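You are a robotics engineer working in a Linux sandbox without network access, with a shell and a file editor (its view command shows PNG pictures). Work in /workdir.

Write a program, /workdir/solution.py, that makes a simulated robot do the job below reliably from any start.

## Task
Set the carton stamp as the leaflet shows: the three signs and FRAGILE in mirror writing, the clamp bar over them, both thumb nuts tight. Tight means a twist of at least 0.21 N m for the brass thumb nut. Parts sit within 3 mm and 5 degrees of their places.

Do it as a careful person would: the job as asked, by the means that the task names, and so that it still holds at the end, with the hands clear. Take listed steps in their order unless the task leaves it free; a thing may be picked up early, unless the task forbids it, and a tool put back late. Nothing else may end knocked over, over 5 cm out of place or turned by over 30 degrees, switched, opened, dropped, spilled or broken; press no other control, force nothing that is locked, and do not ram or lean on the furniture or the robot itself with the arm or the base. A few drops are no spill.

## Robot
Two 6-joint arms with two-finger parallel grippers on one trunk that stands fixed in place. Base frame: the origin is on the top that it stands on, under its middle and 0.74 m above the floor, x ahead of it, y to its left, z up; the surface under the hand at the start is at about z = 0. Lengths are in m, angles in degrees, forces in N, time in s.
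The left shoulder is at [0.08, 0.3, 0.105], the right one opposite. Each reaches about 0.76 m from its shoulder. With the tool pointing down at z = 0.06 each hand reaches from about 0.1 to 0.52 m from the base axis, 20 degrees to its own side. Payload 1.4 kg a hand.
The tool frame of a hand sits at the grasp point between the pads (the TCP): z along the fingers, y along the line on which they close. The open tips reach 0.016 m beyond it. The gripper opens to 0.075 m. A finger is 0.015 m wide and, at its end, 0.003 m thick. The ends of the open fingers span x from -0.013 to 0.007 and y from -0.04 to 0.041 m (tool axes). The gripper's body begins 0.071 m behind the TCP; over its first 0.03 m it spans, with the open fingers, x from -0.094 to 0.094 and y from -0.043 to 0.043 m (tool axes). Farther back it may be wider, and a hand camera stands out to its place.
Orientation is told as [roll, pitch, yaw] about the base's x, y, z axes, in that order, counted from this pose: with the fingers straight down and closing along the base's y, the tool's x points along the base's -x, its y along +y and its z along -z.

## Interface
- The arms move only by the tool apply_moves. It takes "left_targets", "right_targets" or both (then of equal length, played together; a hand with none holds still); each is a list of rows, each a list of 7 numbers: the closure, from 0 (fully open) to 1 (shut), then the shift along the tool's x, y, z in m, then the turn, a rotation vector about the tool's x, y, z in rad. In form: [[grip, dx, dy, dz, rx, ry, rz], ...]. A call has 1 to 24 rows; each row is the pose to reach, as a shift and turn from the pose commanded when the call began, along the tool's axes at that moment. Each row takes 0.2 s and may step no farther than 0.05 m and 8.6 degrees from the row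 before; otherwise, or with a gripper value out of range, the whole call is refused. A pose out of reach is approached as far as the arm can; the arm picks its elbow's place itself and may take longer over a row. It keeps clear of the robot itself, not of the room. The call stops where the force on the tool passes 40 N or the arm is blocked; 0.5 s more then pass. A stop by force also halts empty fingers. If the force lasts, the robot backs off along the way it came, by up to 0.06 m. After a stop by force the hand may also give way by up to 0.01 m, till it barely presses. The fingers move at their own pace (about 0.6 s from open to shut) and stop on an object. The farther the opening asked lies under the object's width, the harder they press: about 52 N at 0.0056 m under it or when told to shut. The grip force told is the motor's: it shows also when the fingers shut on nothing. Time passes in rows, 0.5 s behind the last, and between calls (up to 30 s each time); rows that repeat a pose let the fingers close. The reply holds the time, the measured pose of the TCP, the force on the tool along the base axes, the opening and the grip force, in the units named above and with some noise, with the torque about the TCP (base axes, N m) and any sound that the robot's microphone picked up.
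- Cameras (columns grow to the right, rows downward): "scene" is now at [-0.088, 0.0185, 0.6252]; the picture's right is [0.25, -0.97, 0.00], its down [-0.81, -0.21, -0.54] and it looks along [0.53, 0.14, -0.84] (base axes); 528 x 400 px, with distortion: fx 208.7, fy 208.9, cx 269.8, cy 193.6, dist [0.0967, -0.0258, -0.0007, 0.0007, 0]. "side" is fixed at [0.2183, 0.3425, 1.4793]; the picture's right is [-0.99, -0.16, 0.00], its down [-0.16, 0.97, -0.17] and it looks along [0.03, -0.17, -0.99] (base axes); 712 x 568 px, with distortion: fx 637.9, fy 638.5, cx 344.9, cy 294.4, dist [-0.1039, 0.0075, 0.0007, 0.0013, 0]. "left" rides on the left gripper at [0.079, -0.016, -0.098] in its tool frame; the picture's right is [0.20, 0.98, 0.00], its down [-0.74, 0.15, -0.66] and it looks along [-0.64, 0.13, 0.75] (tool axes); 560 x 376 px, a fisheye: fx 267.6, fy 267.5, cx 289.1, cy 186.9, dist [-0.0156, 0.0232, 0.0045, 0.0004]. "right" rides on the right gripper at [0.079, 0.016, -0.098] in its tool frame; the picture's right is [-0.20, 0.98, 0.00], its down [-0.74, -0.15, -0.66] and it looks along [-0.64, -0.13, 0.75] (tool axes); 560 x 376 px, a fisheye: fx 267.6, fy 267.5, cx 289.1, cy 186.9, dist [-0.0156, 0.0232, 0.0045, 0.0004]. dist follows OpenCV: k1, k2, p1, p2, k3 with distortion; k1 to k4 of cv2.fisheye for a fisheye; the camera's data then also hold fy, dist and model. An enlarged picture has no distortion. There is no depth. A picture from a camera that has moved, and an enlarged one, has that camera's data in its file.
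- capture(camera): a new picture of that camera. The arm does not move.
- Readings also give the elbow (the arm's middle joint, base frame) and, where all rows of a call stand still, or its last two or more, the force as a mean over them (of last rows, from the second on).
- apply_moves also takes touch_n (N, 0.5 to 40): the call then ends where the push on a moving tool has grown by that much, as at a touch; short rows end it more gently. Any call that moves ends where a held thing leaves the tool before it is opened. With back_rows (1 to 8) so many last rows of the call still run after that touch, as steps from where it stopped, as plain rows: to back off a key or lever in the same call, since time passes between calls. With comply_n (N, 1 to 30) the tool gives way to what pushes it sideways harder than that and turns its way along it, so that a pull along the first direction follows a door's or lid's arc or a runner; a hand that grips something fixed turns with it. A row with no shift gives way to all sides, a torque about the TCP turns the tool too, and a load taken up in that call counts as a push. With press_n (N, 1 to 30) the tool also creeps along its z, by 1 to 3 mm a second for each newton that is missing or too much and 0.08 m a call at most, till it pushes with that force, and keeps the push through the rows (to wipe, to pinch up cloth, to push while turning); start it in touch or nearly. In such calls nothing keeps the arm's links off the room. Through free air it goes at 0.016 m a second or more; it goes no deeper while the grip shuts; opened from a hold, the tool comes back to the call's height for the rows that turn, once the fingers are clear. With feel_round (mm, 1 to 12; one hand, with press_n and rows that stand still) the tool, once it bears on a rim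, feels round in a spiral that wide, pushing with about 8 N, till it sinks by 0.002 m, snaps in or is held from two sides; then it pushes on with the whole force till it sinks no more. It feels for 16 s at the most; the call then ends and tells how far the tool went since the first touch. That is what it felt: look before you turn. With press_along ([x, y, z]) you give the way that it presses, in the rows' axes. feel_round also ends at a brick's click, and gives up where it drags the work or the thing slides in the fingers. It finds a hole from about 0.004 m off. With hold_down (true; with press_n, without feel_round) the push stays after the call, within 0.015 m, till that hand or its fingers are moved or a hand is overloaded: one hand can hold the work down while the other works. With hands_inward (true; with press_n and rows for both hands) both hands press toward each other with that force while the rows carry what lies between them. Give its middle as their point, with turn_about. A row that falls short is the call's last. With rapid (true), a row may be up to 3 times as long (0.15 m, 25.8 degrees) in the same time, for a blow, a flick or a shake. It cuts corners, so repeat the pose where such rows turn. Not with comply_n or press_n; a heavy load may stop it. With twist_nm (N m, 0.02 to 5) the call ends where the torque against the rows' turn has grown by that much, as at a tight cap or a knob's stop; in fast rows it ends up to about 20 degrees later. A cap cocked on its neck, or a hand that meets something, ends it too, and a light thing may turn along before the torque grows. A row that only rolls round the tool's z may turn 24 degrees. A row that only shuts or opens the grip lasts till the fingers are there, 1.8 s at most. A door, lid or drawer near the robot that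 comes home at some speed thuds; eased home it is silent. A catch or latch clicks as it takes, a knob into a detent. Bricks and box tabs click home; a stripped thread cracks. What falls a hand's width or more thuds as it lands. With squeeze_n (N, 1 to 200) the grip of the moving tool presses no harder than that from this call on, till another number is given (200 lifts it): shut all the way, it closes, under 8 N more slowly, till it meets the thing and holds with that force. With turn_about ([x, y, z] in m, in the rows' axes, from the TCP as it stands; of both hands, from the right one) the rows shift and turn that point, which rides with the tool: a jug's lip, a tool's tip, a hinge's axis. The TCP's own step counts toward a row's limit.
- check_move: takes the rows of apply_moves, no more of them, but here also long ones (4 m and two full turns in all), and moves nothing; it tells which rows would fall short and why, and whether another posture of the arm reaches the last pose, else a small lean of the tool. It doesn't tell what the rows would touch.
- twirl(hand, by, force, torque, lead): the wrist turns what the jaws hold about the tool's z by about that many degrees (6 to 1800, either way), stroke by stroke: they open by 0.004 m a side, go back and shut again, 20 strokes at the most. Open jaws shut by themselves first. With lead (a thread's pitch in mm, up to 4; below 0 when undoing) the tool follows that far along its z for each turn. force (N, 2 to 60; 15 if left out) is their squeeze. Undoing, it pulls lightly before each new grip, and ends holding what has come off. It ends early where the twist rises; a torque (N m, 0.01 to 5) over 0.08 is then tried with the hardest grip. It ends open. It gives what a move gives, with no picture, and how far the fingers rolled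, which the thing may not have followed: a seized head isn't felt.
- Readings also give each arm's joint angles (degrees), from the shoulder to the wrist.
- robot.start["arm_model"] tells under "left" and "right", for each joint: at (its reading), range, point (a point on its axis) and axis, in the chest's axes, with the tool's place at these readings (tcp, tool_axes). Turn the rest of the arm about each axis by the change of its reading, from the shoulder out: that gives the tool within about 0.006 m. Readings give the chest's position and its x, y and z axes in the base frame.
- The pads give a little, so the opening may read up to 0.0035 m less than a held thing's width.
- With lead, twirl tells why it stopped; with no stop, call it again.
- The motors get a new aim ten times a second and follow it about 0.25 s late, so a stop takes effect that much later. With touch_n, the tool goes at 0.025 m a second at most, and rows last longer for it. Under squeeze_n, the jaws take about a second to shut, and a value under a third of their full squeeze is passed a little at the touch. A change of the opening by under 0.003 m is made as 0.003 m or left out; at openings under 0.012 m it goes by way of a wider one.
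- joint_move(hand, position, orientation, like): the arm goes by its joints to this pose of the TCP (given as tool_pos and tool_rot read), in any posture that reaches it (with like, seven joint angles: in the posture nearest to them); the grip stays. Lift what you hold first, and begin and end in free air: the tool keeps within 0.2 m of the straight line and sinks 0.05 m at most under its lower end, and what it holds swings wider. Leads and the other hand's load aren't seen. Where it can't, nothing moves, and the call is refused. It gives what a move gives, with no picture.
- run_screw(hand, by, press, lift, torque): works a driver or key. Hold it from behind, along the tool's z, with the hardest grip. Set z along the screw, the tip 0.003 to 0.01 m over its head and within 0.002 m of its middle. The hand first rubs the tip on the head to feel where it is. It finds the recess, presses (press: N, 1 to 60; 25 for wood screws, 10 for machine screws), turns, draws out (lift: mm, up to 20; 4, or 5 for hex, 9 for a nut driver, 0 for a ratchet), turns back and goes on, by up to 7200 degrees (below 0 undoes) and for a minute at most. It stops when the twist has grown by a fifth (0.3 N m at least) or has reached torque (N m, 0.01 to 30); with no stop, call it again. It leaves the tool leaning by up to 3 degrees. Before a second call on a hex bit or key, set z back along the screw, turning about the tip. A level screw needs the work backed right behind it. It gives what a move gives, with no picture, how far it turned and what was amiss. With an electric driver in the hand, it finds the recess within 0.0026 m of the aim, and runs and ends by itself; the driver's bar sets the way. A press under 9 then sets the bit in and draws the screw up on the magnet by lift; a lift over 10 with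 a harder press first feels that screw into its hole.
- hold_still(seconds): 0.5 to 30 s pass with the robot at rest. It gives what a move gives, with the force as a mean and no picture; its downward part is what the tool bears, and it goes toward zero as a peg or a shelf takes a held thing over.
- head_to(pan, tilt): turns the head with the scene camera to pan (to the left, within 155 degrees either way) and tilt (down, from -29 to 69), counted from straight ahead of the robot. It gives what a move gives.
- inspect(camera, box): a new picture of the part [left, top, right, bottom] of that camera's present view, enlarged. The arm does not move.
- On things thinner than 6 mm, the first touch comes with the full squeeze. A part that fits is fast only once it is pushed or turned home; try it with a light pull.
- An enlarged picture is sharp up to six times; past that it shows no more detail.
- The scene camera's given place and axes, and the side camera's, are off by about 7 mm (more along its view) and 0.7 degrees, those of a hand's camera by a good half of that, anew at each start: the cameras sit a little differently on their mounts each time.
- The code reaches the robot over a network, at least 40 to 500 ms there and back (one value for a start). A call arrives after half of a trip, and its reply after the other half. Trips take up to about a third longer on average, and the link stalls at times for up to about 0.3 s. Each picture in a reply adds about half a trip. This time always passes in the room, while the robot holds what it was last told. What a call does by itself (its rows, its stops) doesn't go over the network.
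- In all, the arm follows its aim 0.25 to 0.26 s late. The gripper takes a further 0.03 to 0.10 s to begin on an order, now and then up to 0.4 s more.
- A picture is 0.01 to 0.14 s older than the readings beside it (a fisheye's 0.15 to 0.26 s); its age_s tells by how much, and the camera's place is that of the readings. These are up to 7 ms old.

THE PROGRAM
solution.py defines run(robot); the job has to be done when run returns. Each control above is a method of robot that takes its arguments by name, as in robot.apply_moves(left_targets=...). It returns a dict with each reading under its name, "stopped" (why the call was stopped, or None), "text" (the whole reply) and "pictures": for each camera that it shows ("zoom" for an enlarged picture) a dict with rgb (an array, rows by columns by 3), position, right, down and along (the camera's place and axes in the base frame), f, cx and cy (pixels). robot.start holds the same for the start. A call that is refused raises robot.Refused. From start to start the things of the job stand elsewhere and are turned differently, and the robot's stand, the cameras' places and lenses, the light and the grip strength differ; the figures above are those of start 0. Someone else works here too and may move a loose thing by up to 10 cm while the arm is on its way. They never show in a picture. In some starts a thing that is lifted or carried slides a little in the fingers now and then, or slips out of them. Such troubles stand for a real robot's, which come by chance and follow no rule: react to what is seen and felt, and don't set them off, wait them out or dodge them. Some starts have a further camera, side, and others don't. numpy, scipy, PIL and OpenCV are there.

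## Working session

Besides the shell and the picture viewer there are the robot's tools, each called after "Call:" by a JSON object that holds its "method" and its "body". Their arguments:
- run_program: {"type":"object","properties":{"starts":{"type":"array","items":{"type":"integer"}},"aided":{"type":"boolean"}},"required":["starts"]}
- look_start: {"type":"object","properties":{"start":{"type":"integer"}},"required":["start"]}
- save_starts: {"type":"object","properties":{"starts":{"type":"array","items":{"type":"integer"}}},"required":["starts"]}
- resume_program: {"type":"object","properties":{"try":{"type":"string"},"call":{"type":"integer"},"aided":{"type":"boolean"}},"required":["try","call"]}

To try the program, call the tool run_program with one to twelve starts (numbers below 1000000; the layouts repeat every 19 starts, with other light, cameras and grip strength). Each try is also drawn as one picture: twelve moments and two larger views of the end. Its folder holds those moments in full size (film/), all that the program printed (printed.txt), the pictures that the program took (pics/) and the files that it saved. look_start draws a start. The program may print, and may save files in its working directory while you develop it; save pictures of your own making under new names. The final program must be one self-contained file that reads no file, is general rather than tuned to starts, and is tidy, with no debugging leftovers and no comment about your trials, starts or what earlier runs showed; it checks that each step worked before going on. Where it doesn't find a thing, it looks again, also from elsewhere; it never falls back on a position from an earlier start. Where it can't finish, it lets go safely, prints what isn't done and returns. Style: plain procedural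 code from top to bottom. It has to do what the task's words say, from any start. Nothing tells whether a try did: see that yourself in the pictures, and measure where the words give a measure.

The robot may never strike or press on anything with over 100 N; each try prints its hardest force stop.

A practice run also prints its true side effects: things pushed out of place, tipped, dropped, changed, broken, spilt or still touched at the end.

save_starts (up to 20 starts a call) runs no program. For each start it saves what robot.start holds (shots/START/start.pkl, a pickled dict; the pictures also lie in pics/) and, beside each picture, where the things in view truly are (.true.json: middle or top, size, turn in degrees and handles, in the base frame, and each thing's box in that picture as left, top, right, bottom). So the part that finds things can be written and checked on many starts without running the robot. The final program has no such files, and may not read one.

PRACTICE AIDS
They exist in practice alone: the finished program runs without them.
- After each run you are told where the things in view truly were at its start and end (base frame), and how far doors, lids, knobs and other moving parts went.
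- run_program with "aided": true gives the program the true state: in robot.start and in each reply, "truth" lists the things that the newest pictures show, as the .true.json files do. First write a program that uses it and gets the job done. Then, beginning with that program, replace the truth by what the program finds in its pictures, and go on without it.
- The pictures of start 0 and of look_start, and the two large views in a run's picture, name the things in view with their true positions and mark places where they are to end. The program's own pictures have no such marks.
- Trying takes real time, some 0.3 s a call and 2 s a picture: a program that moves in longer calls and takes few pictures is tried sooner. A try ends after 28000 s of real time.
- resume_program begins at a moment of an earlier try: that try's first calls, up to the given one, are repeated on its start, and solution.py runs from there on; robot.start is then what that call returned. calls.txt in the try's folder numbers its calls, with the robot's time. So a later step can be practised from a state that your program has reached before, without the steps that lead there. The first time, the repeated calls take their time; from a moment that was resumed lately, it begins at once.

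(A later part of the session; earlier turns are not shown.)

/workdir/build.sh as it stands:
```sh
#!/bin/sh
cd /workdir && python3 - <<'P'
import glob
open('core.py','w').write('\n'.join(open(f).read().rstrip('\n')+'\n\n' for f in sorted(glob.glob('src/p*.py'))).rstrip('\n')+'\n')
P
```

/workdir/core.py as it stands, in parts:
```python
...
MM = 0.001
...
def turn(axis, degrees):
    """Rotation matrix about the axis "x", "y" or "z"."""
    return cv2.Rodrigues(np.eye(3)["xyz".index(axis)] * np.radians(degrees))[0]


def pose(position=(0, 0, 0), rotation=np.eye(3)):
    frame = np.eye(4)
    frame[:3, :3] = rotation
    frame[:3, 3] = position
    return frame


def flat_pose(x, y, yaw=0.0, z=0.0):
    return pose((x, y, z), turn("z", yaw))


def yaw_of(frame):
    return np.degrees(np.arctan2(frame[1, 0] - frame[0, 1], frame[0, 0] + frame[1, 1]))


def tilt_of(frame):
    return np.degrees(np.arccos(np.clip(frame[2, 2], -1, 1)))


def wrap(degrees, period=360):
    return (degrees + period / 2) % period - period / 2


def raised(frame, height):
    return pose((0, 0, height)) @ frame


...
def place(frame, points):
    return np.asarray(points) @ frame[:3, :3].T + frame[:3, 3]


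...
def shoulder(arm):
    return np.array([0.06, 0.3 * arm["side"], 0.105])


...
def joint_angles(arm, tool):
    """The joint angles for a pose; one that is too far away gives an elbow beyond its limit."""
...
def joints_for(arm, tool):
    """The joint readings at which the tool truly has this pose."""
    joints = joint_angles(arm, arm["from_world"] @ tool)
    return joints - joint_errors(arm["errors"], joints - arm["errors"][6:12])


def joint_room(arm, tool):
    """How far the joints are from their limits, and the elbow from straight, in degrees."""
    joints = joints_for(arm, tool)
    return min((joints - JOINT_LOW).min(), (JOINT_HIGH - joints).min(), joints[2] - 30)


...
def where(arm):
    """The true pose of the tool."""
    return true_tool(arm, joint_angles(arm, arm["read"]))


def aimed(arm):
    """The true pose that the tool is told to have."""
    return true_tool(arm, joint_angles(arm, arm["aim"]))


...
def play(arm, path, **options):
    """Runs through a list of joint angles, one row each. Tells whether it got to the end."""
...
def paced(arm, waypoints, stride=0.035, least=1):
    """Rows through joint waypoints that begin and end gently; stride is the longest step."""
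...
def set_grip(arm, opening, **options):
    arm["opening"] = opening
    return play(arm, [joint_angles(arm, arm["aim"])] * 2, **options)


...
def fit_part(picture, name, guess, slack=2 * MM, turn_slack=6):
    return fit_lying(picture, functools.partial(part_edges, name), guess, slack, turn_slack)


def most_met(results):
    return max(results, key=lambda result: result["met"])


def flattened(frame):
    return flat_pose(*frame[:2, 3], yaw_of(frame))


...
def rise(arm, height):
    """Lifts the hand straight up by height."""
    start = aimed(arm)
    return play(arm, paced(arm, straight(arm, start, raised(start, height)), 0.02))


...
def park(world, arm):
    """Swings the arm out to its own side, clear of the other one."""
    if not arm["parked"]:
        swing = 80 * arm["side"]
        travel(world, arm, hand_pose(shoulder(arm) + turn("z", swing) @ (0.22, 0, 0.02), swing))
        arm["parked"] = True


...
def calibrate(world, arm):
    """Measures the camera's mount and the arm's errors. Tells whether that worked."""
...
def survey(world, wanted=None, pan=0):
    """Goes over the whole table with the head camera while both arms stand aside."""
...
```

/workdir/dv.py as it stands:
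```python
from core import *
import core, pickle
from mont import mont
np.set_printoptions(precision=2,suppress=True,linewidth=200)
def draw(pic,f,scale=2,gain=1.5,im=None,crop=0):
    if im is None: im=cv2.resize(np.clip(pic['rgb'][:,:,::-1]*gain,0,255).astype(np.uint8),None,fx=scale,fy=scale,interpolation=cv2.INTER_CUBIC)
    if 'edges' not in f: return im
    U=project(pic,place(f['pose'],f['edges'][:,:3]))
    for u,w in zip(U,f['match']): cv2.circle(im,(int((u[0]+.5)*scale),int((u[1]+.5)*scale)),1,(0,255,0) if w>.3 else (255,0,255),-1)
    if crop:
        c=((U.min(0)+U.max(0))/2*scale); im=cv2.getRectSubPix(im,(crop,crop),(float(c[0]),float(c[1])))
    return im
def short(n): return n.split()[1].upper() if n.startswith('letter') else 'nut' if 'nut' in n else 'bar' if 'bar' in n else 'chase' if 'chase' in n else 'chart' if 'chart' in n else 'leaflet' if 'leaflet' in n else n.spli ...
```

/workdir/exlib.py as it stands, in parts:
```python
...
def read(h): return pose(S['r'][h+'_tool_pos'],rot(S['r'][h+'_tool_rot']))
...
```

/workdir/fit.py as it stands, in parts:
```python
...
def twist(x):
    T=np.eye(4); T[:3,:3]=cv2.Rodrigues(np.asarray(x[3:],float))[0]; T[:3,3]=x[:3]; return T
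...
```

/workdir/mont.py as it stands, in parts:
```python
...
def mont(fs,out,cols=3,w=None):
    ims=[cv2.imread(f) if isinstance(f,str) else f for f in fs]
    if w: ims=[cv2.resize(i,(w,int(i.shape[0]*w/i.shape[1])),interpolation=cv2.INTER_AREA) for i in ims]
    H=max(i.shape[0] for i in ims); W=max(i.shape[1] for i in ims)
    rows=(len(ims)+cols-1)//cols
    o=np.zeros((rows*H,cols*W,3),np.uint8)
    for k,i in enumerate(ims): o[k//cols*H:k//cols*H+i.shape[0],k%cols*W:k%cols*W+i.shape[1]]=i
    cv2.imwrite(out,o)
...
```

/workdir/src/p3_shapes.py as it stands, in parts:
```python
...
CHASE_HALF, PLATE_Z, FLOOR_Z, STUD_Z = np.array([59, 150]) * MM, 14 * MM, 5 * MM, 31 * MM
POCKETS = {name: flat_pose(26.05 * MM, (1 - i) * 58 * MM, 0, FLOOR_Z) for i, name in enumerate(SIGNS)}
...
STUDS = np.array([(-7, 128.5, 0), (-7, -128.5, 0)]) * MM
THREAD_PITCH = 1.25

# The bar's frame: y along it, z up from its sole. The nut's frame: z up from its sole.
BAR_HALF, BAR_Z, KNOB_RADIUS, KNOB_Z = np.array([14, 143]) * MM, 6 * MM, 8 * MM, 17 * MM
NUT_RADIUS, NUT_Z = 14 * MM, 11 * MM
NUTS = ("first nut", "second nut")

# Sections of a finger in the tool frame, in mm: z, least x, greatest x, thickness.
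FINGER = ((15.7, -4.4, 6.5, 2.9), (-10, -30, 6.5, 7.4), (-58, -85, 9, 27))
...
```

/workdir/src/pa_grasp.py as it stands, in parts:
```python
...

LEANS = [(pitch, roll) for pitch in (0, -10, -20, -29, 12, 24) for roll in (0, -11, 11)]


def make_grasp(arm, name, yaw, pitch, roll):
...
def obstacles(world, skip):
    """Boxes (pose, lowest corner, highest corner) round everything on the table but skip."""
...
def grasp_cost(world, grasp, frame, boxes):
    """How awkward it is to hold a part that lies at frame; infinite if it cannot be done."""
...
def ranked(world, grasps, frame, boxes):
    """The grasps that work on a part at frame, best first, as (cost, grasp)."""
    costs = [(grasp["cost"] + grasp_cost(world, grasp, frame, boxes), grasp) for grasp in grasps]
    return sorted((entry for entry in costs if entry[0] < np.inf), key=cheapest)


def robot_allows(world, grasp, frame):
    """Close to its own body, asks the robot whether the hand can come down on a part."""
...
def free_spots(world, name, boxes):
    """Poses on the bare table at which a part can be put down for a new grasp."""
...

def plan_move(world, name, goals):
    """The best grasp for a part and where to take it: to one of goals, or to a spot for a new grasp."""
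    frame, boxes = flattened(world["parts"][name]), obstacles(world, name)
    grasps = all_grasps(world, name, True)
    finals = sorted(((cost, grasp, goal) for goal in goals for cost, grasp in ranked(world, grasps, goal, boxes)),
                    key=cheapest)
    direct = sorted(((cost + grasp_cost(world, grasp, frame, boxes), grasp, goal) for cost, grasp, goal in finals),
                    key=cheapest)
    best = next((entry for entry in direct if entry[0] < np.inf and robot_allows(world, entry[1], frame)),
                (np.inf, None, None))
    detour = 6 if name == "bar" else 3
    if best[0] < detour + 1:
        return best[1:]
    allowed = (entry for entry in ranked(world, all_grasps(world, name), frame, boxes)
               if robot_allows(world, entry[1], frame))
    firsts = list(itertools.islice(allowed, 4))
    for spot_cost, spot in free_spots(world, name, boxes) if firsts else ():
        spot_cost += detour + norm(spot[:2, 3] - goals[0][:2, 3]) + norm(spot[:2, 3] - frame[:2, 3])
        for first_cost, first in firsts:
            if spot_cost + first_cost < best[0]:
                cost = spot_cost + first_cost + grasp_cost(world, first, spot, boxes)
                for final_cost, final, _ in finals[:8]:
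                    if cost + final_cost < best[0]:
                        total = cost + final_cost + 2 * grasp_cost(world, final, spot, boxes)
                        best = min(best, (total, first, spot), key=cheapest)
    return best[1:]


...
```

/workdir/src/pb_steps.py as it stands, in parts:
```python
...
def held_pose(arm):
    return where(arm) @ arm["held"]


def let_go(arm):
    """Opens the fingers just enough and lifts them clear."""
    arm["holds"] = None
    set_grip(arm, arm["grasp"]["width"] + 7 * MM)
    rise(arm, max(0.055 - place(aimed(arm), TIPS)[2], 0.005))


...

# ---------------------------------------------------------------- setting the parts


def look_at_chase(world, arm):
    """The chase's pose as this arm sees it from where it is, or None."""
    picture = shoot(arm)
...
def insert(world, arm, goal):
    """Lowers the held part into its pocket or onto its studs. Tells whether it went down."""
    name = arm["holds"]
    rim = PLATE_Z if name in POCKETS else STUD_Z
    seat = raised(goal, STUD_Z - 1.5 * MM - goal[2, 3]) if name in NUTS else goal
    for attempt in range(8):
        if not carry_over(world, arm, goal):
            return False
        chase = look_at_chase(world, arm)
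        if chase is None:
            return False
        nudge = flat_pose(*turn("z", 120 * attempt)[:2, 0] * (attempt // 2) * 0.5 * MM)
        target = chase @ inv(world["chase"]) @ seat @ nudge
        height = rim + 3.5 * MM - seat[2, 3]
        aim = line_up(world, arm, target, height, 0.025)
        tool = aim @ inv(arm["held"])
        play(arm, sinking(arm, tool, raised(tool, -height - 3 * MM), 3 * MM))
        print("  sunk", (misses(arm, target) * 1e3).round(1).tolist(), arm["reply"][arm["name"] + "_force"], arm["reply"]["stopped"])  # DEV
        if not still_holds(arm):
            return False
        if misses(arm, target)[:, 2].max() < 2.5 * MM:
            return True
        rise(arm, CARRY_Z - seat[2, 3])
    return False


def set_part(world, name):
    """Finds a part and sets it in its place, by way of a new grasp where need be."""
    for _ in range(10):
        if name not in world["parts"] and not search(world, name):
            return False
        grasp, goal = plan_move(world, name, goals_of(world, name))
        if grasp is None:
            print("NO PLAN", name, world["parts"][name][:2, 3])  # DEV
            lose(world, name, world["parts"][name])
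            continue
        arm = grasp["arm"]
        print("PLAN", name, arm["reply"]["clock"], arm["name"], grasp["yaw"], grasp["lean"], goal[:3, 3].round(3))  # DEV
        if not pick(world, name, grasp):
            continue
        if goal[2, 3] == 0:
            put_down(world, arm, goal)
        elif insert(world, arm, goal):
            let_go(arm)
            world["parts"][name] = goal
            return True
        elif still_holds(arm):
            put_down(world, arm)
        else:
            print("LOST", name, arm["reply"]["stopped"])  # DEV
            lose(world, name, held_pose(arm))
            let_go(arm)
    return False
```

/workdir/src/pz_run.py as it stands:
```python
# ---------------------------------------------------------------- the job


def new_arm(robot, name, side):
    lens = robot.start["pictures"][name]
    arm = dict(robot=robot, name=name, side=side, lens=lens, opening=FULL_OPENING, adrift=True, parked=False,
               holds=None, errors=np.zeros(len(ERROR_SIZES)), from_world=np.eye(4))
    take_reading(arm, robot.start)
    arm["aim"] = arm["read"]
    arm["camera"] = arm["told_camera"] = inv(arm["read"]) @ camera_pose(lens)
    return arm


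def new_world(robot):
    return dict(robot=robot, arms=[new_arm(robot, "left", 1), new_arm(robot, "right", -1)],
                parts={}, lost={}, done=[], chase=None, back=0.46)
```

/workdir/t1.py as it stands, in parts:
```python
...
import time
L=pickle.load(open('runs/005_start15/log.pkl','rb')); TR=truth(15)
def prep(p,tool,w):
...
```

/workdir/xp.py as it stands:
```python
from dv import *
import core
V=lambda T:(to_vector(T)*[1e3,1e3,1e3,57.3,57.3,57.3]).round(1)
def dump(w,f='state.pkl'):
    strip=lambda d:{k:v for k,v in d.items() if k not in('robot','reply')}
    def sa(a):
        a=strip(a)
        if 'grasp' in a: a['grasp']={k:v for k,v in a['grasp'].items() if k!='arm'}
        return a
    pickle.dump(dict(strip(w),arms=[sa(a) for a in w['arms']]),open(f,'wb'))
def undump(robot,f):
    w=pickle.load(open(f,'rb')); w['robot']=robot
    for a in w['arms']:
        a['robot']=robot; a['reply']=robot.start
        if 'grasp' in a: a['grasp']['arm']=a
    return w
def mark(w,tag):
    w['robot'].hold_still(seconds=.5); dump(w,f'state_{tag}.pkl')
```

```bash
cd /workdir
python3 - <<'E'
import re
p='/workdir/src/pa_grasp.py'; s=open(p).read()
i=s.index('def plan_move')
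s=s[:i]+'''def stroke_pose(arm, nut, yaw):
    """The tool's pose round a nut, turned by yaw from the middle of the wrist's range."""
    x, y, _ = nut[:3, 3] - shoulder(arm)
    grip = make_grasp(arm, NUTS[0], math.degrees(math.atan2(y, x)) + yaw, 0, 0)["tool"]
    return pose(nut[:3, 3]) @ grip


def goals_of(world, name, grasp):
    """The poses in which this grasp can leave a part in its place; a symmetric part has several."""
    chase, arm = world["chase"], grasp["arm"]
    if name in POCKETS:
        return [chase @ POCKETS[name] @ flat_pose(0, 0, yaw) for yaw in ((0, 180) if name == "I" else (0,))]
    if name == "bar":
        return [chase @ BAR_SEAT @ flat_pose(0, 0, yaw) for yaw in (0, 180)]
    taken = [world["parts"][nut][:2, 3] for nut in NUTS if nut in world["done"]]
    seats = [chase @ pose(stud + (0, 0, NUT_SEAT_Z)) for stud in STUDS]
    return [stroke_pose(arm, seat, STROKE / 2) @ inv(grasp["tool"]) for seat in seats
            if all(norm(seat[:2, 3] - point) > 0.05 for point in taken)
            and all(joint_room(arm, stroke_pose(arm, seat, yaw * STROKE)) > 6 for yaw in (-0.5, 0, 0.5))]


def plan_move(world, name):
    """The best grasp for a part and where to take it: to its place, or to a spot for a new grasp."""
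    frame, boxes = flattened(world["parts"][name]), obstacles(world, name)
    finals = [(grasp["cost"] + grasp_cost(world, grasp, goal, boxes), grasp, goal)
              for grasp in all_grasps(world, name, True) for goal in goals_of(world, name, grasp)]
    finals = sorted((entry for entry in finals if entry[0] < np.inf), key=cheapest)
    direct = sorted(((cost + grasp_cost(world, grasp, frame, boxes), grasp, goal) for cost, grasp, goal in finals),
                    key=cheapest)
    best = next((entry for entry in direct if entry[0] < np.inf and robot_allows(world, entry[1], frame)),
                (np.inf, None, None))
    detour = 6 if name == "bar" else 3
    if best[0] < detour + 1:
        return best[1:]
    allowed = (entry for entry in ranked(world, all_grasps(world, name), frame, boxes)
               if robot_allows(world, entry[1], frame))
    firsts = list(itertools.islice(allowed, 4))
    for spot_cost, spot in free_spots(world, name, boxes) if firsts and finals else ():
        spot_cost += detour + norm(spot[:2, 3] - finals[0][2][:2, 3]) + norm(spot[:2, 3] - frame[:2, 3])
        for first_cost, first in firsts:
            if spot_cost + first_cost < best[0]:
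                cost = spot_cost + first_cost + grasp_cost(world, first, spot, boxes)
                for final_cost, final, _ in finals[:8]:
                    if cost + final_cost < best[0]:
                        total = cost + final_cost + 2 * grasp_cost(world, final, spot, boxes)
                        best = min(best, (total, first, spot), key=cheapest)
    return best[1:]
'''
s=s.replace('''for roll in (0, -11, 11)]
''','''for roll in (0, -11, 11)]
STROKE = 180
''',1)
open(p,'w').write(s)
p='/workdir/src/p3_shapes.py'; s=open(p).read()
s=s.replace('THREAD_PITCH = 1.25\n','')
s=s.replace('NUTS = ("first nut", "second nut")','''NUTS = ("first nut", "second nut")
# The bar's place on the chase, and a nut's height where its thread starts and where it is home.
BAR_SEAT, NUT_START_Z, NUT_SEAT_Z = pose(STUDS.mean(0) + (0, 0, PLATE_Z)), 27.5 * MM, PLATE_Z + BAR_Z''')
open(p,'w').write(s)
p='/workdir/src/pb_steps.py'; s=open(p).read()
s=s.replace('STUD_Z - 1.5 * MM - goal[2, 3]','NUT_START_Z - goal[2, 3]').replace('plan_move(world, name, goals_of(world, name))','plan_move(world, name)')
s=s.replace('''def set_part(world, name):''','''def stroke_path(arm, nut, start, end, step):
    """Rows that roll the hand round a nut from one yaw to another, by at most step degrees each."""
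    waypoints = [joints_for(arm, stroke_pose(arm, nut, yaw)) for yaw in np.linspace(start, end, 19)]
    return paced(arm, waypoints, least=round(abs(end - start) / step))


def look_at_nut(arm, name, guess):
    """The pose of a nut between the open fingers, or None."""
    picture = shoot(arm, place(inv(where(arm)) @ guess, (0, 0, NUT_Z / 2)), 0.08)
    result = most_met(fit_part(picture, name, guess @ flat_pose(0, 0, yaw), 2 * MM, 10) for yaw in (0, 15))
    print("  nut", round(result["share"], 2), (result["pose"][:3, 3] * 1e3).round(1), round(tilt_of(result["pose"]), 1))  # DEV
    return result["pose"] if result["share"] > 0.4 else None


def wrench(arm):
    """Turns the held nut on in small steps. Tells whether it withstood a tight nut's twist."""
    start, most = aimed(arm), 0.0
    for angle in np.arange(2, 20, 1.5):
        play(arm, [joints_for(arm, start @ pose(rotation=turn("z", angle)))] * 3)
        most = max(most, arm["reply"][arm["name"] + "_torque"][2])
        if most > WANTED_TWIST:
            break
    print("  wrench", angle, most)  # DEV
    play(arm, [joint_angles(arm, arm["read"])] * 2)
    return most > LEAST_TWIST


def screw_down(arm, name, goal):
    """Runs the held nut down its stud stroke by stroke. Tells whether it is home and tight."""
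    nut = held_pose(arm)
    centre = raised(nut, -2 * MM)
    for _ in range(30):
        step = 4 if nut[2, 3] < NUT_SEAT_Z + 2 * MM else 8
        ran_free = play(arm, stroke_path(arm, centre, STROKE / 2, -STROKE / 2, step), twist_nm=0.25)
        tight = not ran_free and wrench(arm)
        arm["holds"] = None
        set_grip(arm, 2 * NUT_RADIUS + 18 * MM)
        centre = flat_pose(*nut[:2, 3], 0, NUT_SEAT_Z + 2 * MM)
        yaw = wrap(yaw_of(aimed(arm) @ inv(stroke_pose(arm, centre, 0))))
        if not tight:
            play(arm, stroke_path(arm, centre, yaw, STROKE / 2, 8))
        nut = look_at_nut(arm, name, nut)
        if nut is None or tight:
            break
        set_grip(arm, 0)
    rise(arm, 0.04)
    return nut is not None and tight and nut[2, 3] < NUT_SEAT_Z + 2.5 * MM


def set_part(world, name):''')
s=s.replace('''            let_go(arm)
            world["parts"][name] = goal
            return True''','''            world["parts"][name] = goal
            if name in NUTS:
                return screw_down(arm, name, goal)
            let_go(arm)
            return True''')
s=s.replace('''# ---------------------------------------------------------------- setting the parts
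''','''# ---------------------------------------------------------------- setting the parts

# Twists in N m as the motors tell them; their friction adds up to 0.15 to the nut's own.
WANTED_TWIST, LEAST_TWIST = 0.5, 0.38
''')
open(p,'w').write(s)
E
cat >> src/pz_run.py <<'E'


def do_job(world):
    survey(world, "chase")
    world["back"] = world["chase"][0, 3] + 0.135
    if not all(calibrate(world, arm) for arm in world["arms"]):
        return
    for name in STEPS:
        if not set_part(world, name):
            return
        world["done"].append(name)
        DEV_MARK(world, name)  # DEV


def run(robot):
    world = new_world(robot)
    do_job(world)
    for arm in world["arms"]:
        park(world, arm)
    missing = [name for name in STEPS if name not in world["done"]]
    print("Not done: " + ", ".join(missing) if missing else "The stamp is set.")
E
sed -i 's/^# -* the job$/&\n\nSTEPS = (*SIGNS, *WORD, "bar", *NUTS)/' src/pz_run.py
cat >> xp.py <<'E'
import hashlib,sys,copy,os,glob,builtins,time
LOG=[]; STATE={}
def _key(rgb): return hashlib.md5(np.ascontiguousarray(rgb).tobytes()).hexdigest()
def _log(kind,pic,arm=None):
    w=STATE.get('w'); fr=sys._getframe(2)
    e=dict(kind=kind,by=fr.f_code.co_name,up=fr.f_back.f_code.co_name,name=fr.f_locals.get('name'),key=_key(pic['rgb']),pic={k:v for k,v in pic.items() if k not in('rgb','smooth')},truth=STATE.get('truth'),clock=STATE.get('clock'))
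    if arm: e['arm']=copy.deepcopy({k:v for k,v in arm.items() if k not in('robot','reply','grasp','lens','sights')})
    if w: e.update(parts=copy.deepcopy(w['parts']),lost=copy.deepcopy(w['lost']),done=list(w['done']),chase=w['chase'])
    LOG.append(e)
def install():
    _shoot,_hz,_nw=core.shoot,core.head_zoom,core.new_world
    def shoot(arm,*a,**k): p=_shoot(arm,*a,**k); _log('hand',p,arm); return p
    def head_zoom(w,*a,**k): p=_hz(w,*a,**k); _log('head',p); return p
    def new_world(r): STATE['w']=_nw(r); return STATE['w']
    core.shoot,core.head_zoom,core.new_world=shoot,head_zoom,new_world
    core.DEV_MARK=lambda w,tag: dump(w,f"state_{tag.replace(' ','_')}.pkl") or core.print('MARK',tag,STATE['n'])
    f=open('trace.txt','w')
    def pr(*a):
        builtins.print(f"[{STATE.get('n',0)} {STATE.get('clock',0):.0f}]",*a,file=f,flush=True)
        if str(a[0]).split(' ')[0].isupper() and a[0] not in('PLAN','MARK') or str(a[0]).startswith(('Not done','The stamp')): builtins.print(f"[{STATE.get('n',0)}]",*a)
    core.print=pr
class Spy:
    def __init__(s,r): s._r=r; s.start=r.start; s.Refused=r.Refused
    def __getattr__(s,n):
        f=getattr(s._r,n)
        def g(**k):
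            STATE['n']=STATE.get('n',0)+1
            r=f(**k); STATE['clock']=r.get('clock',STATE.get('clock',0))
            if r.get('pictures'): STATE['truth']=r.get('truth')
            if r.get('stopped') and 'torque grew' not in r['stopped']: core.print('STOP',n,r['stopped'][:110])
            snd=[l for l in r['text'].split('\n') if 'sound' in l or 'heard' in l]
            if snd: core.print('SOUND',snd)
            return r
        return g
def dev_run(robot):
    install()
    try: core.run(Spy(robot))
    finally: pickle.dump(LOG,open('log.pkl','wb'))
def dev_resume(robot,f,fun,n=0):
    install(); STATE['n']=n; STATE['w']=w=undump(Spy(robot),f)
    try: fun(w)
    finally: pickle.dump(LOG,open('log.pkl','wb'))
def load(run):
    d=f'/workdir/runs/{run}'; L=pickle.load(open(d+'/log.pkl','rb'))
    if not os.path.exists(d+'/index.pkl'): pickle.dump({_key(cv2.imread(f)[:,:,::-1]):f for f in glob.glob(d+'/pics/*.png')},open(d+'/index.pkl','wb'))
    ix=pickle.load(open(d+'/index.pkl','rb'))
    for e in L: e['file']=ix.get(e['key']); e['run']=run
    return L
def picture(e): return dict(e['pic'],rgb=np.ascontiguousarray(cv2.imread(e['file'])[:,:,::-1]))
E
cat > dev_solution.py <<'E'
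import sys; sys.path.insert(0,'/workdir')
import xp
run=xp.dev_run
E
cp dev_solution.py solution.py; ./build.sh; python3 -c "import xp"; df -h /workdir | tail -1; du -sh runs
```

```text
/dev/vda        252G  2.1G   80G   3% /
525M	runs
```

Call:
{"method": "run_program", "body": {"starts": [1,3,4,5], "aided": true}}

```text
start 1: the program ran to its end; ended at 1057 s after 532 calls; force stops 0; side effects: none; picture: runs/022_start1/film.png
truly, at the start (base frame, m): letter f type block middle [0.471, 0.623, 0.014], turned 81.0 degrees; letter r type block middle [0.197, 0.236, 0.014], turned 105.0 degrees; letter a type block middle [0.256, 0.49, 0.014], turned -152.0 degrees; letter g type block middle [0.12, 0.635, 0.014], turned -117.0 degrees; letter i type block middle [0.353, 0.551, 0.014], turned -20.0 degrees; letter l type block middle [0.11, 0.525, 0.014], turned 135.0 degrees; letter e type block middle [0.428, 0.533, 0.014], turned -117.0 degrees; arrows type block middle [0.343, -0.114, 0.014], turned 42.0 degrees; umbrella type block middle [0.449, 0.039, 0.014], turned -6.0 degrees; glass type block middle [0.341, -0.027, 0.014], turned 138.0 degrees; clamp bar middle [0.459, 0.262, 0.009], turned -93.0 degrees; brass thumb nut middle [0.309, 0.037, 0.006], turned -167.0 degrees; brass thumb nut middle [0.192, 0.119, 0.006], turned 91.0 degrees; letter p type block middle [0.275, 0.544, 0.014], turned 0.0 degrees; letter k type block middle [0.407, 0.61, 0.014], turned -90.0 degrees; type setting chart middle [0.623, 0.024, 0.107], turned -78.0 degrees
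truly, at the end (base frame, m): letter f type block middle [0.294, 0.174, 0.019], turned -90.0 degrees; letter r type block middle [0.294, 0.199, 0.019], turned -91.0 degrees; letter a type block middle [0.294, 0.225, 0.019], turned -90.0 degrees; letter g type block middle [0.294, 0.25, 0.019], turned -91.0 degrees; letter i type block middle [0.294, 0.276, 0.019], turned -90.0 degrees; letter l type block middle [0.294, 0.301, 0.019], turned -90.0 degrees; letter e type block middle [0.294, 0.326, 0.019], turned -90.0 degrees; arrows type block middle [0.353, 0.192, 0.019], turned -90.0 degrees; umbrella type block middle [0.353, 0.25, 0.019], turned -90.0 degrees; glass type block middle [0.353, 0.308, 0.019], turned -90.0 degrees; clamp bar middle [0.32, 0.25, 0.022], turned -90.0 degrees; brass thumb nut middle [0.32, 0.122, 0.025], turned -121.0 degrees; brass thumb nut middle [0.32, 0.378, 0.025], turned 168.0 degrees; letter p type block middle [0.275, 0.544, 0.014], turned 0.0 degrees; letter k type block middle [0.407, 0.61, 0.014], turned -90.0 degrees; iron type chase middle [0.327, 0.25, 0.015], turned -90.0 degrees
[68] LOST after lift 0.0389 None
[532] The stamp is set.

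start 3: the program ran to its end; ended at 280 s after 188 calls; force stops 0; side effects: none; picture: runs/022_start3/film.png
truly, at the start (base frame, m): letter f type block middle [0.204, 0.122, 0.014], turned 94.0 degrees; letter r type block middle [0.426, 0.108, 0.014], turned 26.0 degrees; letter a type block middle [0.286, 0.168, 0.014], turned 22.0 degrees; letter g type block middle [0.362, 0.42, 0.014], turned 70.0 degrees; letter i type block middle [0.372, 0.181, 0.014], turned -144.0 degrees; letter l type block middle [0.178, 0.18, 0.014], turned -155.0 degrees; letter e type block middle [0.521, 0.167, 0.014], turned -12.0 degrees; arrows type block middle [0.153, -0.199, 0.014], turned 55.0 degrees; umbrella type block middle [0.296, -0.289, 0.014], turned -64.0 degrees; glass type block middle [0.489, -0.387, 0.014], turned -20.0 degrees; clamp bar middle [0.48, -0.133, 0.009], turned 70.0 degrees; brass thumb nut middle [0.296, -0.354, 0.006], turned -82.0 degrees; brass thumb nut middle [0.238, -0.394, 0.006], turned 48.0 degrees; letter k type block middle [0.407, 0.31, 0.014], turned -90.0 degrees; letter p type block middle [0.275, 0.244, 0.014], turned 0.0 degrees; type setting chart middle [0.665, -0.273, 0.107], turned -95.0 degrees
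truly, at the end (base frame, m): letter f type block middle [0.204, 0.122, 0.014], turned 94.0 degrees; letter r type block middle [0.426, 0.108, 0.014], turned 26.0 degrees; letter a type block middle [0.286, 0.168, 0.014], turned 22.0 degrees; letter g type block middle [0.362, 0.42, 0.014], turned 70.0 degrees; letter i type block middle [0.372, 0.181, 0.014], turned -144.0 degrees; letter l type block middle [0.178, 0.18, 0.014], turned -155.0 degrees; letter e type block middle [0.521, 0.167, 0.014], turned -12.0 degrees; arrows type block middle [0.148, -0.205, 0.014], turned 53.0 degrees; umbrella type block middle [0.353, -0.05, 0.019], turned -90.0 degrees; glass type block middle [0.353, 0.008, 0.019], turned -90.0 degrees; clamp bar middle [0.48, -0.133, 0.009], turned 70.0 degrees; brass thumb nut middle [0.296, -0.354, 0.006], turned -82.0 degrees; brass thumb nut middle [0.238, -0.394, 0.006], turned 48.0 degrees; letter p type block middle [0.275, 0.244, 0.014], turned 0.0 degrees; letter k type block middle [0.407, 0.31, 0.014], turned -90.0 degrees
[188] Not done: arrows, F, R, A, G, I, L, E, bar, first nut, second nut

start 4: the program ran to its end; ended at 1224 s after 630 calls; force stops 0; side effects: none; picture: runs/022_start4/film.png
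truly, at the start (base frame, m): letter f type block middle [0.5, -0.171, 0.014], turned -14.0 degrees; letter r type block middle [0.401, 0.136, 0.014], turned -29.0 degrees; letter a type block middle [0.476, 0.121, 0.014], turned -164.0 degrees; letter g type block middle [0.339, 0.384, 0.014], turned -171.0 degrees; letter i type block middle [0.211, 0.189, 0.014], turned 101.0 degrees; letter l type block middle [0.316, 0.311, 0.014], turned 60.0 degrees; letter e type block middle [0.306, 0.152, 0.014], turned 33.0 degrees; arrows type block middle [0.25, -0.248, 0.014], turned 21.0 degrees; umbrella type block middle [0.44, -0.277, 0.014], turned 113.0 degrees; glass type block middle [0.171, -0.447, 0.014], turned -64.0 degrees; clamp bar middle [0.431, -0.083, 0.009], turned 90.0 degrees; brass thumb nut middle [0.166, -0.136, 0.006], turned 21.0 degrees; brass thumb nut middle [0.32, -0.471, 0.006], turned -108.0 degrees; letter k type block middle [0.407, 0.31, 0.014], turned -90.0 degrees; letter p type block middle [0.275, 0.244, 0.014], turned 0.0 degrees; type setting chart middle [0.641, -0.28, 0.107], turned -80.0 degrees
truly, at the end (base frame, m): letter f type block middle [0.294, -0.126, 0.019], turned -90.0 degrees; letter r type block middle [0.294, -0.101, 0.019], turned -90.0 degrees; letter a type block middle [0.294, -0.075, 0.019], turned -90.0 degrees; letter g type block middle [0.294, -0.05, 0.019], turned -90.0 degrees; letter i type block middle [0.294, -0.025, 0.019], turned 90.0 degrees; letter l type block middle [0.294, 0.001, 0.019], turned -90.0 degrees; letter e type block middle [0.294, 0.026, 0.019], turned -90.0 degrees; arrows type block middle [0.353, -0.108, 0.019], turned -90.0 degrees; umbrella type block middle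 [0.353, -0.05, 0.019], turned -90.0 degrees; glass type block middle [0.353, 0.008, 0.019], turned -90.0 degrees; clamp bar middle [0.32, -0.051, 0.022], turned 90.0 degrees; brass thumb nut middle [0.32, -0.178, 0.025], turned 122.0 degrees; brass thumb nut middle [0.32, 0.078, 0.025], turned -96.0 degrees; letter p type block middle [0.275, 0.244, 0.014], turned 0.0 degrees; letter k type block middle [0.407, 0.31, 0.014], turned -90.0 degrees
[630] The stamp is set.

start 5: the program ran to its end; ended at 765 s after 493 calls; force stops 0; side effects: none; picture: runs/022_start5/film.png
truly, at the start (base frame, m): letter f type block middle [0.431, 0.04, 0.014], turned -15.0 degrees; letter r type block middle [0.486, 0.036, 0.014], turned 59.0 degrees; letter a type block middle [0.449, -0.022, 0.014], turned 132.0 degrees; letter g type block middle [0.167, -0.209, 0.014], turned -43.0 degrees; letter i type block middle [0.058, -0.11, 0.014], turned 137.0 degrees; letter l type block middle [0.367, 0.177, 0.014], turned 28.0 degrees; letter e type block middle [0.091, 0.151, 0.014], turned 178.0 degrees; arrows type block middle [0.435, -0.44, 0.014], turned 1.0 degrees; umbrella type block middle [0.186, -0.547, 0.014], turned 111.0 degrees; glass type block middle [0.318, -0.675, 0.014], turned 179.0 degrees; clamp bar middle [0.463, -0.246, 0.009], turned 96.0 degrees; brass thumb nut middle [0.195, -0.365, 0.006], turned -134.0 degrees; brass thumb nut middle [0.436, -0.531, 0.006], turned -80.0 degrees; iron type chase middle [0.327, -0.25, 0.015], turned -90.0 degrees; letter k type block middle [0.407, 0.11, 0.014], turned -90.0 degrees; letter p type block middle [0.275, 0.044, 0.014], turned 0.0 degrees
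truly, at the end (base frame, m): letter f type block middle [0.294, -0.326, 0.019], turned -89.0 degrees; letter r type block middle [0.406, -0.305, 0.013], turned -62.0 degrees; letter a type block middle [0.427, -0.237, 0.011], turned 137.0 degrees; letter g type block middle [0.167, -0.209, 0.014], turned -43.0 degrees; letter i type block middle [0.058, -0.11, 0.014], turned 137.0 degrees; letter l type block middle [0.367, 0.177, 0.014], turned 28.0 degrees; letter e type block middle [0.091, 0.151, 0.014], turned 178.0 degrees; arrows type block middle [0.353, -0.308, 0.019], turned -90.0 degrees; umbrella type block middle [0.353, -0.25, 0.019], turned -90.0 degrees; glass type block middle [0.353, -0.192, 0.019], turned -90.0 degrees; clamp bar middle [0.463, -0.246, 0.009], turned 96.0 degrees; brass thumb nut middle [0.195, -0.365, 0.006], turned -134.0 degrees; brass thumb nut middle [0.436, -0.531, 0.006], turned -80.0 degrees; iron type chase middle [0.327, -0.25, 0.015], turned -90.0 degrees
[493] Not done: A, G, I, L, E, bar, first nut, second nut
```

```bash
cd /workdir
tail -32 runs/022_start3/trace.txt | cut -c1-170; echo ------; sed -n '/MARK F/,$p' runs/022_start5/trace.txt | cut -c1-170 | head -70
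```

```text
[94 169] MARK umbrella 94
[95 169] PLAN arrows 169.2 right 0 0.0 [ 0.37 -0.12  0.01]
[99 176] look arrows 0.55 [-2.1 -1.   0.8] 0.3
[100 180] grasp [-1.  -0.2 13. ] 0.05
[104 183] PLAN arrows 182.7 right 0 10.0 [ 0.37 -0.12  0.01]
[108 186] look arrows 0.52 [-0.6 -0.  -0.2] 0.3
[109 190] grasp [-1.5 -0.6  4.6] 0.05
[113 193] PLAN arrows 192.9 right 0 10.0 [ 0.37 -0.12  0.01]
[117 197] look arrows 0.51 [-0.8 -0.7  0. ] 0.3
[118 200] grasp [-1.5 -0.2  6. ] 0.05
[122 203] PLAN arrows 202.7 right 0 10.0 [ 0.37 -0.12  0.01]
[126 206] look arrows 0.52 [-1.8 -1.6  0.1] 0.3
[127 210] grasp [-0.8 -0.1  6.6] 0.05
[131 212] PLAN arrows 212.4 right 0 10.0 [ 0.37 -0.12  0.01]
[135 216] look arrows 0.51 [-0.9 -1.5 -0.1] 0.3
[136 219] grasp [-2.  -0.6 17.8] 0.05
[140 222] PLAN arrows 222.5 right 0 10.0 [ 0.37 -0.12  0.01]
[144 226] look arrows 0.51 [ 0.   0.1 -0.1] 0.3
[145 230] grasp [-2.  -0.3 16.5] 0.05
[149 232] PLAN arrows 232.0 right 0 10.0 [ 0.37 -0.12  0.01]
[153 236] look arrows 0.51 [-0.2 -0.1  0. ] 0.3
[154 239] grasp [-1.8 -0.5 16.9] 0.05
[158 242] PLAN arrows 241.7 right 0 10.0 [ 0.37 -0.12  0.01]
[162 245] look arrows 0.51 [0.2 0.  0. ] 0.3
[163 249] grasp [-0.8  0.4  9.5] 0.05
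[168 252] PLAN arrows 251.5 right 0 20.0 [ 0.37 -0.12  0.01]
[172 256] look arrows 0.52 [-1.8 -0.9 -0.3] 0.4
[173 259] grasp [-1.3 -0.3 16.1] 0.05
[178 261] PLAN arrows 261.4 right 0 20.0 [ 0.37 -0.12  0.01]
[182 265] look arrows 0.51 [0.1 0.2 0.2] 0.3
[183 269] grasp [-0.6  0.5 11.4] 0.05
[188 280] Not done: arrows, F, R, A, G, I, L, E, bar, first nut, second nut
------
[153 292] MARK F 153
[153 292] PLAN R 291.9 right 270 29.0 [ 0.27 -0.3   0.01]
[157 300] look R 0.34 [3.6 3.1 1.5] 0.7
[159 306] grasp [0.1 0.1 2.5] 0.0208
[161 308] held R 0.52 [-0.1  0.2 -0.9 -0.6  1.7 -0.2]
[164 316] held R 0.45 [ 0.6  0.   0.3 -0.1  0.5 -0.3]
[165 316] chase 0.75 123 [-0.4  -0.88 -0.06 -0.14 -0.1   0.01]
[166 319]   line [[-1.3, 0.8, -1.6], [-1.4, 0.9, -1.4]]
[168 324]   line [[-0.6, -0.4, -1.3], [-0.6, -0.4, -1.3]]
[169 326]   sunk [[1.0, -0.9, -0.1], [1.0, -0.9, -0.2]] [1.1, 0.8, 5.5] None
[171 329] MARK R 171
[171 329] PLAN A 329.2 right 270 12.0 [ 0.27 -0.28  0.01]
[175 339] look A 0.39 [3.1 0.4 1.9] 0.6
[177 345] grasp [-0.9  0.  -2. ] 0.0211
[179 347] held A 0.33 [ 0.8  0.6 -0.1  0.6 -0.   0.5]
[182 356] held A 0.42 [ 0.8  0.3 -0.5 -0.5  0.2 -0.5]
[183 356] chase 0.71 147 [-0.16  0.25 -0.1   0.01 -0.04 -0.09]
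[184 360]   line [[-0.6, -0.4, -1.8], [-0.6, -0.5, -1.7]]
[186 365]   line [[-1.3, 0.8, -0.7], [-1.4, 0.8, -0.6]]
[188 370]   line [[-0.0, -0.3, -0.4], [-0.0, -0.2, -0.3]]
[189 372]   sunk [[1.0, -0.3, 3.1], [1.0, -0.2, 3.1]] [0.2, -1.2, 7.5] None
[192 376] held A 0.48 [-0.  -0.1  0.1  0.1 -0.   0.1]
[193 376] chase 0.74 149 [-0.27  0.53 -0.05  0.04 -0.02 -0.08]
[194 380]   line [[-0.7, 0.4, -1.8], [-0.7, 0.4, -1.6]]
[196 385]   line [[-0.4, 0.3, -0.6], [-0.4, 0.2, -0.6]]
[197 387]   sunk [[1.1, -0.4, 2.9], [1.0, -0.4, 2.9]] [1.2, -1.2, 8.5] None
[200 392] held A 0.44 [-0.2 -0.1  0.2 -0.2  0.1 -0.5]
[201 392] chase 0.72 148 [ 0.27  0.41 -0.1   0.02 -0.03 -0.07]
[202 396]   line [[-0.5, -0.3, -1.1], [-0.5, -0.2, -0.9]]
[203 398]   sunk [[1.7, 0.3, 7.7], [1.7, 0.3, 7.4]] [1.2, -3.8, 13.3] None
[206 402] held A 0.45 [ 0.3 -0.  -0.4  0.3 -0.1  0.2]
[207 402] chase 0.71 147 [-0.13  0.27 -0.08  0.01 -0.01 -0.14]
[208 406]   line [[-0.7, -0.5, -1.5], [-0.7, -0.5, -1.5]]
[210 411]   line [[-0.5, 0.6, -1.3], [-0.4, 0.5, -1.1]]
[211 413]   sunk [[0.4, 0.2, 7.6], [0.4, 0.2, 7.7]] [0.5, -3.3, 13.2] None
[214 418] held A 0.42 [ 0.1  0.2 -0.3  0.  -0.1  0.2]
[215 418] chase 0.72 150 [-0.03  0.44 -0.05  0.06 -0.03 -0.03]
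[216 422]   line [[-1.2, -0.5, -1.5], [-1.1, -0.6, -1.3]]
[218 426]   line [[-0.2, -0.4, -1.2], [-0.3, -0.2, -1.2]]
[219 429]   sunk [[1.1, -1.0, 8.1], [1.0, -0.9, 7.9]] [-0.7, -2.2, 14.2] None
[222 433] held A 0.41 [-0.2  0.   0.1 -0.  -0.  -0.1]
[223 433] chase 0.73 151 [-0.22  0.59 -0.04  0.04 -0.02 -0.07]
[224 437]   line [[-0.9, 0.0, -1.7], [-1.0, 0.1, -1.5]]
[226 442]   line [[-1.0, -0.3, 0.1], [-1.1, -0.2, 0.2]]
[228 446]   line [[-0.6, -0.3, -1.3], [-0.4, -0.4, -1.2]]
[229 449]   sunk [[-0.1, 0.4, 9.7], [0.0, 0.3, 9.8]] [1.1, -3.5, 14.5] None
[232 453] held A 0.44 [ 0.  -0.1 -0.1  0.1 -0.   0. ]
[233 453] chase 0.73 151 [ 0.06  0.22 -0.06  0.04 -0.02 -0.08]
[234 457]   line [[-0.9, -0.2, -0.9], [-0.9, -0.1, -0.7]]
[236 462]   line [[-1.2, -0.6, -1.1], [-1.2, -0.6, -1.0]]
[238 467]   line [[-0.8, -0.0, -1.6], [-0.7, -0.1, -1.6]]
[239 469]   sunk [[-0.0, -0.1, 8.3], [-0.0, -0.1, 8.1]] [1.7, -2.0, 13.5] None
[242 473] held A 0.45 [-0.  -0.  -0.  -0.1 -0.  -0. ]
[243 473] chase 0.72 150 [ 0.07  0.3   0.04  0.02 -0.03 -0.11]
[244 477]   line [[-0.8, -1.0, -1.9], [-0.8, -0.9, -1.8]]
[246 482]   line [[-0.6, -0.3, -0.2], [-0.6, -0.3, -0.1]]
[247 484]   sunk [[1.2, -1.3, 8.0], [1.2, -1.3, 8.0]] [0.4, -2.6, 15.4] None
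[250 490] held A 0.38 [ 0.   0.2  0.2  0.1 -0.1  0.2]
[255 500] held A 0.42 [-0.2 -0.3  0.2 -0.1  0.1 -0.1]
[260 509] held A 0.44 [ 0.   0.1 -0.2  0.1 -0.1 -0. ]
[265 518] PLAN A 517.6 right 90 0.0 [ 0.27 -0.28  0.01]
[268 526] search A [ 0.42 -0.28]
[288 542] head bar 0.36 [ 538. -478.   -3.] -7.0
[289 542] head bar 0.37 [ 533. -531.   -5.] -6.9
[290 542] head bar 0.36 [ 541. -502.   -8.] -6.7
[291 542] head bar 0.35 [ 536. -517.   -6.] -6.9
[292 542] head bar 0.36 [ 533. -549.   -6.] -6.8
[293 542] head bar 0.33 [ 546. -464.   -9.] -6.6
[293 542] PLAN A 540.8 right 270 29.0 [ 0.27 -0.28  0.01]
[296 557] look A 0.1 [ 3.2  4.7 -0.8] 0.1
```

View /workdir/runs/022_start5/film.png

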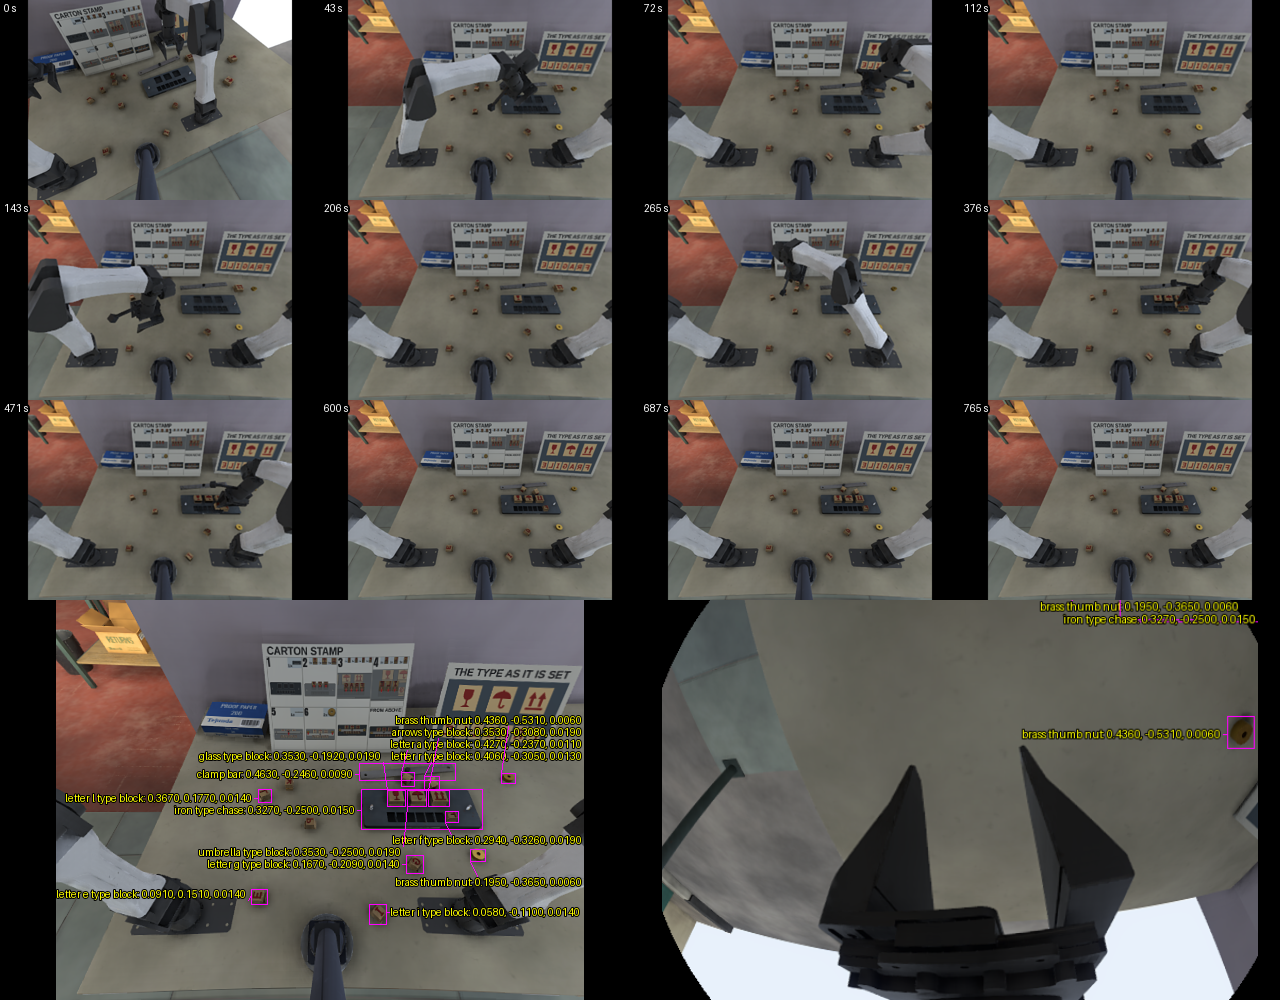

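```bash
cd /workdir && python3 - <<'E'
from xp import *
L=load('022_start5')
sel=[e for e in L if 305<e['clock']<380 or 495<e['clock']<525]
for e in sel: print(round(e['clock']),e['by'],e['up'],e['file'][-14:],[(short(t['name']),t['centre'],t['yaw'],t['tilt']) for t in e['truth'] or [] if short(t['name']) in 'RA'])
E
```

```text
308 measure_held pick s/192_zoom.png [('R', [0.484, 0.035, 0.058], 59.0, 1), ('A', [0.449, -0.022, 0.014], 132.0, 0)]
316 measure_held carry_over s/196_zoom.png [('R', [0.292, -0.297, 0.061], -90.0, 1), ('A', [0.449, -0.022, 0.014], 132.0, 0)]
316 look_at_chase insert /197_right.png [('R', [0.292, -0.297, 0.061], -90.0, 1), ('A', [0.449, -0.022, 0.014], 132.0, 0)]
339 look_at_part pick /207_right.png [('R', [0.294, -0.301, 0.019], -90.0, 0), ('A', [0.449, -0.022, 0.014], 132.0, 0)]
339 look_at_part pick s/208_zoom.png [('R', [0.294, -0.301, 0.019], -90.0, 0), ('A', [0.449, -0.022, 0.014], 132.0, 0)]
347 measure_held pick s/212_zoom.png [('R', [0.294, -0.301, 0.019], -90.0, 0), ('A', [0.448, -0.022, 0.063], 133.0, 0)]
356 measure_held carry_over s/216_zoom.png [('R', [0.294, -0.301, 0.019], -90.0, 0), ('A', [0.292, -0.275, 0.062], -89.0, 1)]
356 look_at_chase insert /217_right.png [('R', [0.294, -0.301, 0.019], -90.0, 0), ('A', [0.292, -0.275, 0.062], -89.0, 1)]
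376 measure_held carry_over s/227_zoom.png [('R', [0.294, -0.301, 0.019], -89.0, 0), ('A', [0.293, -0.276, 0.06], -90.0, 0)]
376 look_at_chase insert /228_right.png [('R', [0.294, -0.301, 0.019], -89.0, 0), ('A', [0.293, -0.276, 0.06], -90.0, 0)]
500 measure_held carry_over s/295_zoom.png [('R', [0.45, -0.305, 0.062], -89.0, 13), ('A', [0.451, -0.278, 0.061], -90.0, 0)]
500 put_down set_part /296_right.png [('R', [0.45, -0.305, 0.062], -89.0, 13), ('A', [0.451, -0.278, 0.061], -90.0, 0)]
509 measure_held carry_over s/300_zoom.png [('R', [0.45, -0.308, 0.063], -88.0, 21), ('A', [0.451, -0.279, 0.06], -90.0, 0)]
509 put_down set_part /301_right.png [('R', [0.45, -0.308, 0.063], -88.0, 21), ('A', [0.451, -0.279, 0.06], -90.0, 0)]
```

```bash
cd /workdir && python3 - <<'E'
from xp import *
L=load('022_start5')
for e in L:
    if 380<e['clock']<495 and e['by']=='measure_held': print(round(e['clock']),e['file'][-14:],[(short(t['name']),t['centre'],t['yaw'],t['tilt']) for t in e['truth'] or [] if short(t['name']) in 'RA'])
fs=[e['file'] for e in L if round(e['clock']) in(356,376,392,402,500)]
mont([np.clip(cv2.imread(f)*1.6,0,255).astype(np.uint8) for f in fs if 'zoom' in f],'v/a.png',3,500)
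E
```

```text
392 s/235_zoom.png [('R', [0.292, -0.301, 0.059], -89.0, 0), ('A', [0.292, -0.276, 0.061], -90.0, 0)]
402 s/242_zoom.png [('R', [0.29, -0.301, 0.059], -89.0, 9), ('A', [0.291, -0.275, 0.06], -90.0, 0)]
418 s/250_zoom.png [('R', [0.291, -0.301, 0.06], -89.0, 10), ('A', [0.293, -0.275, 0.06], -90.0, 0)]
433 s/259_zoom.png [('R', [0.29, -0.301, 0.058], -89.0, 10), ('A', [0.292, -0.275, 0.058], -90.0, 0)]
453 s/270_zoom.png [('R', [0.291, -0.301, 0.06], -89.0, 10), ('A', [0.292, -0.275, 0.061], -90.0, 0)]
473 s/281_zoom.png [('R', [0.291, -0.301, 0.059], -89.0, 10), ('A', [0.292, -0.275, 0.059], -90.0, 0)]
490 s/289_zoom.png [('R', [0.45, -0.305, 0.059], -89.0, 10), ('A', [0.452, -0.279, 0.059], -90.0, 0)]
```

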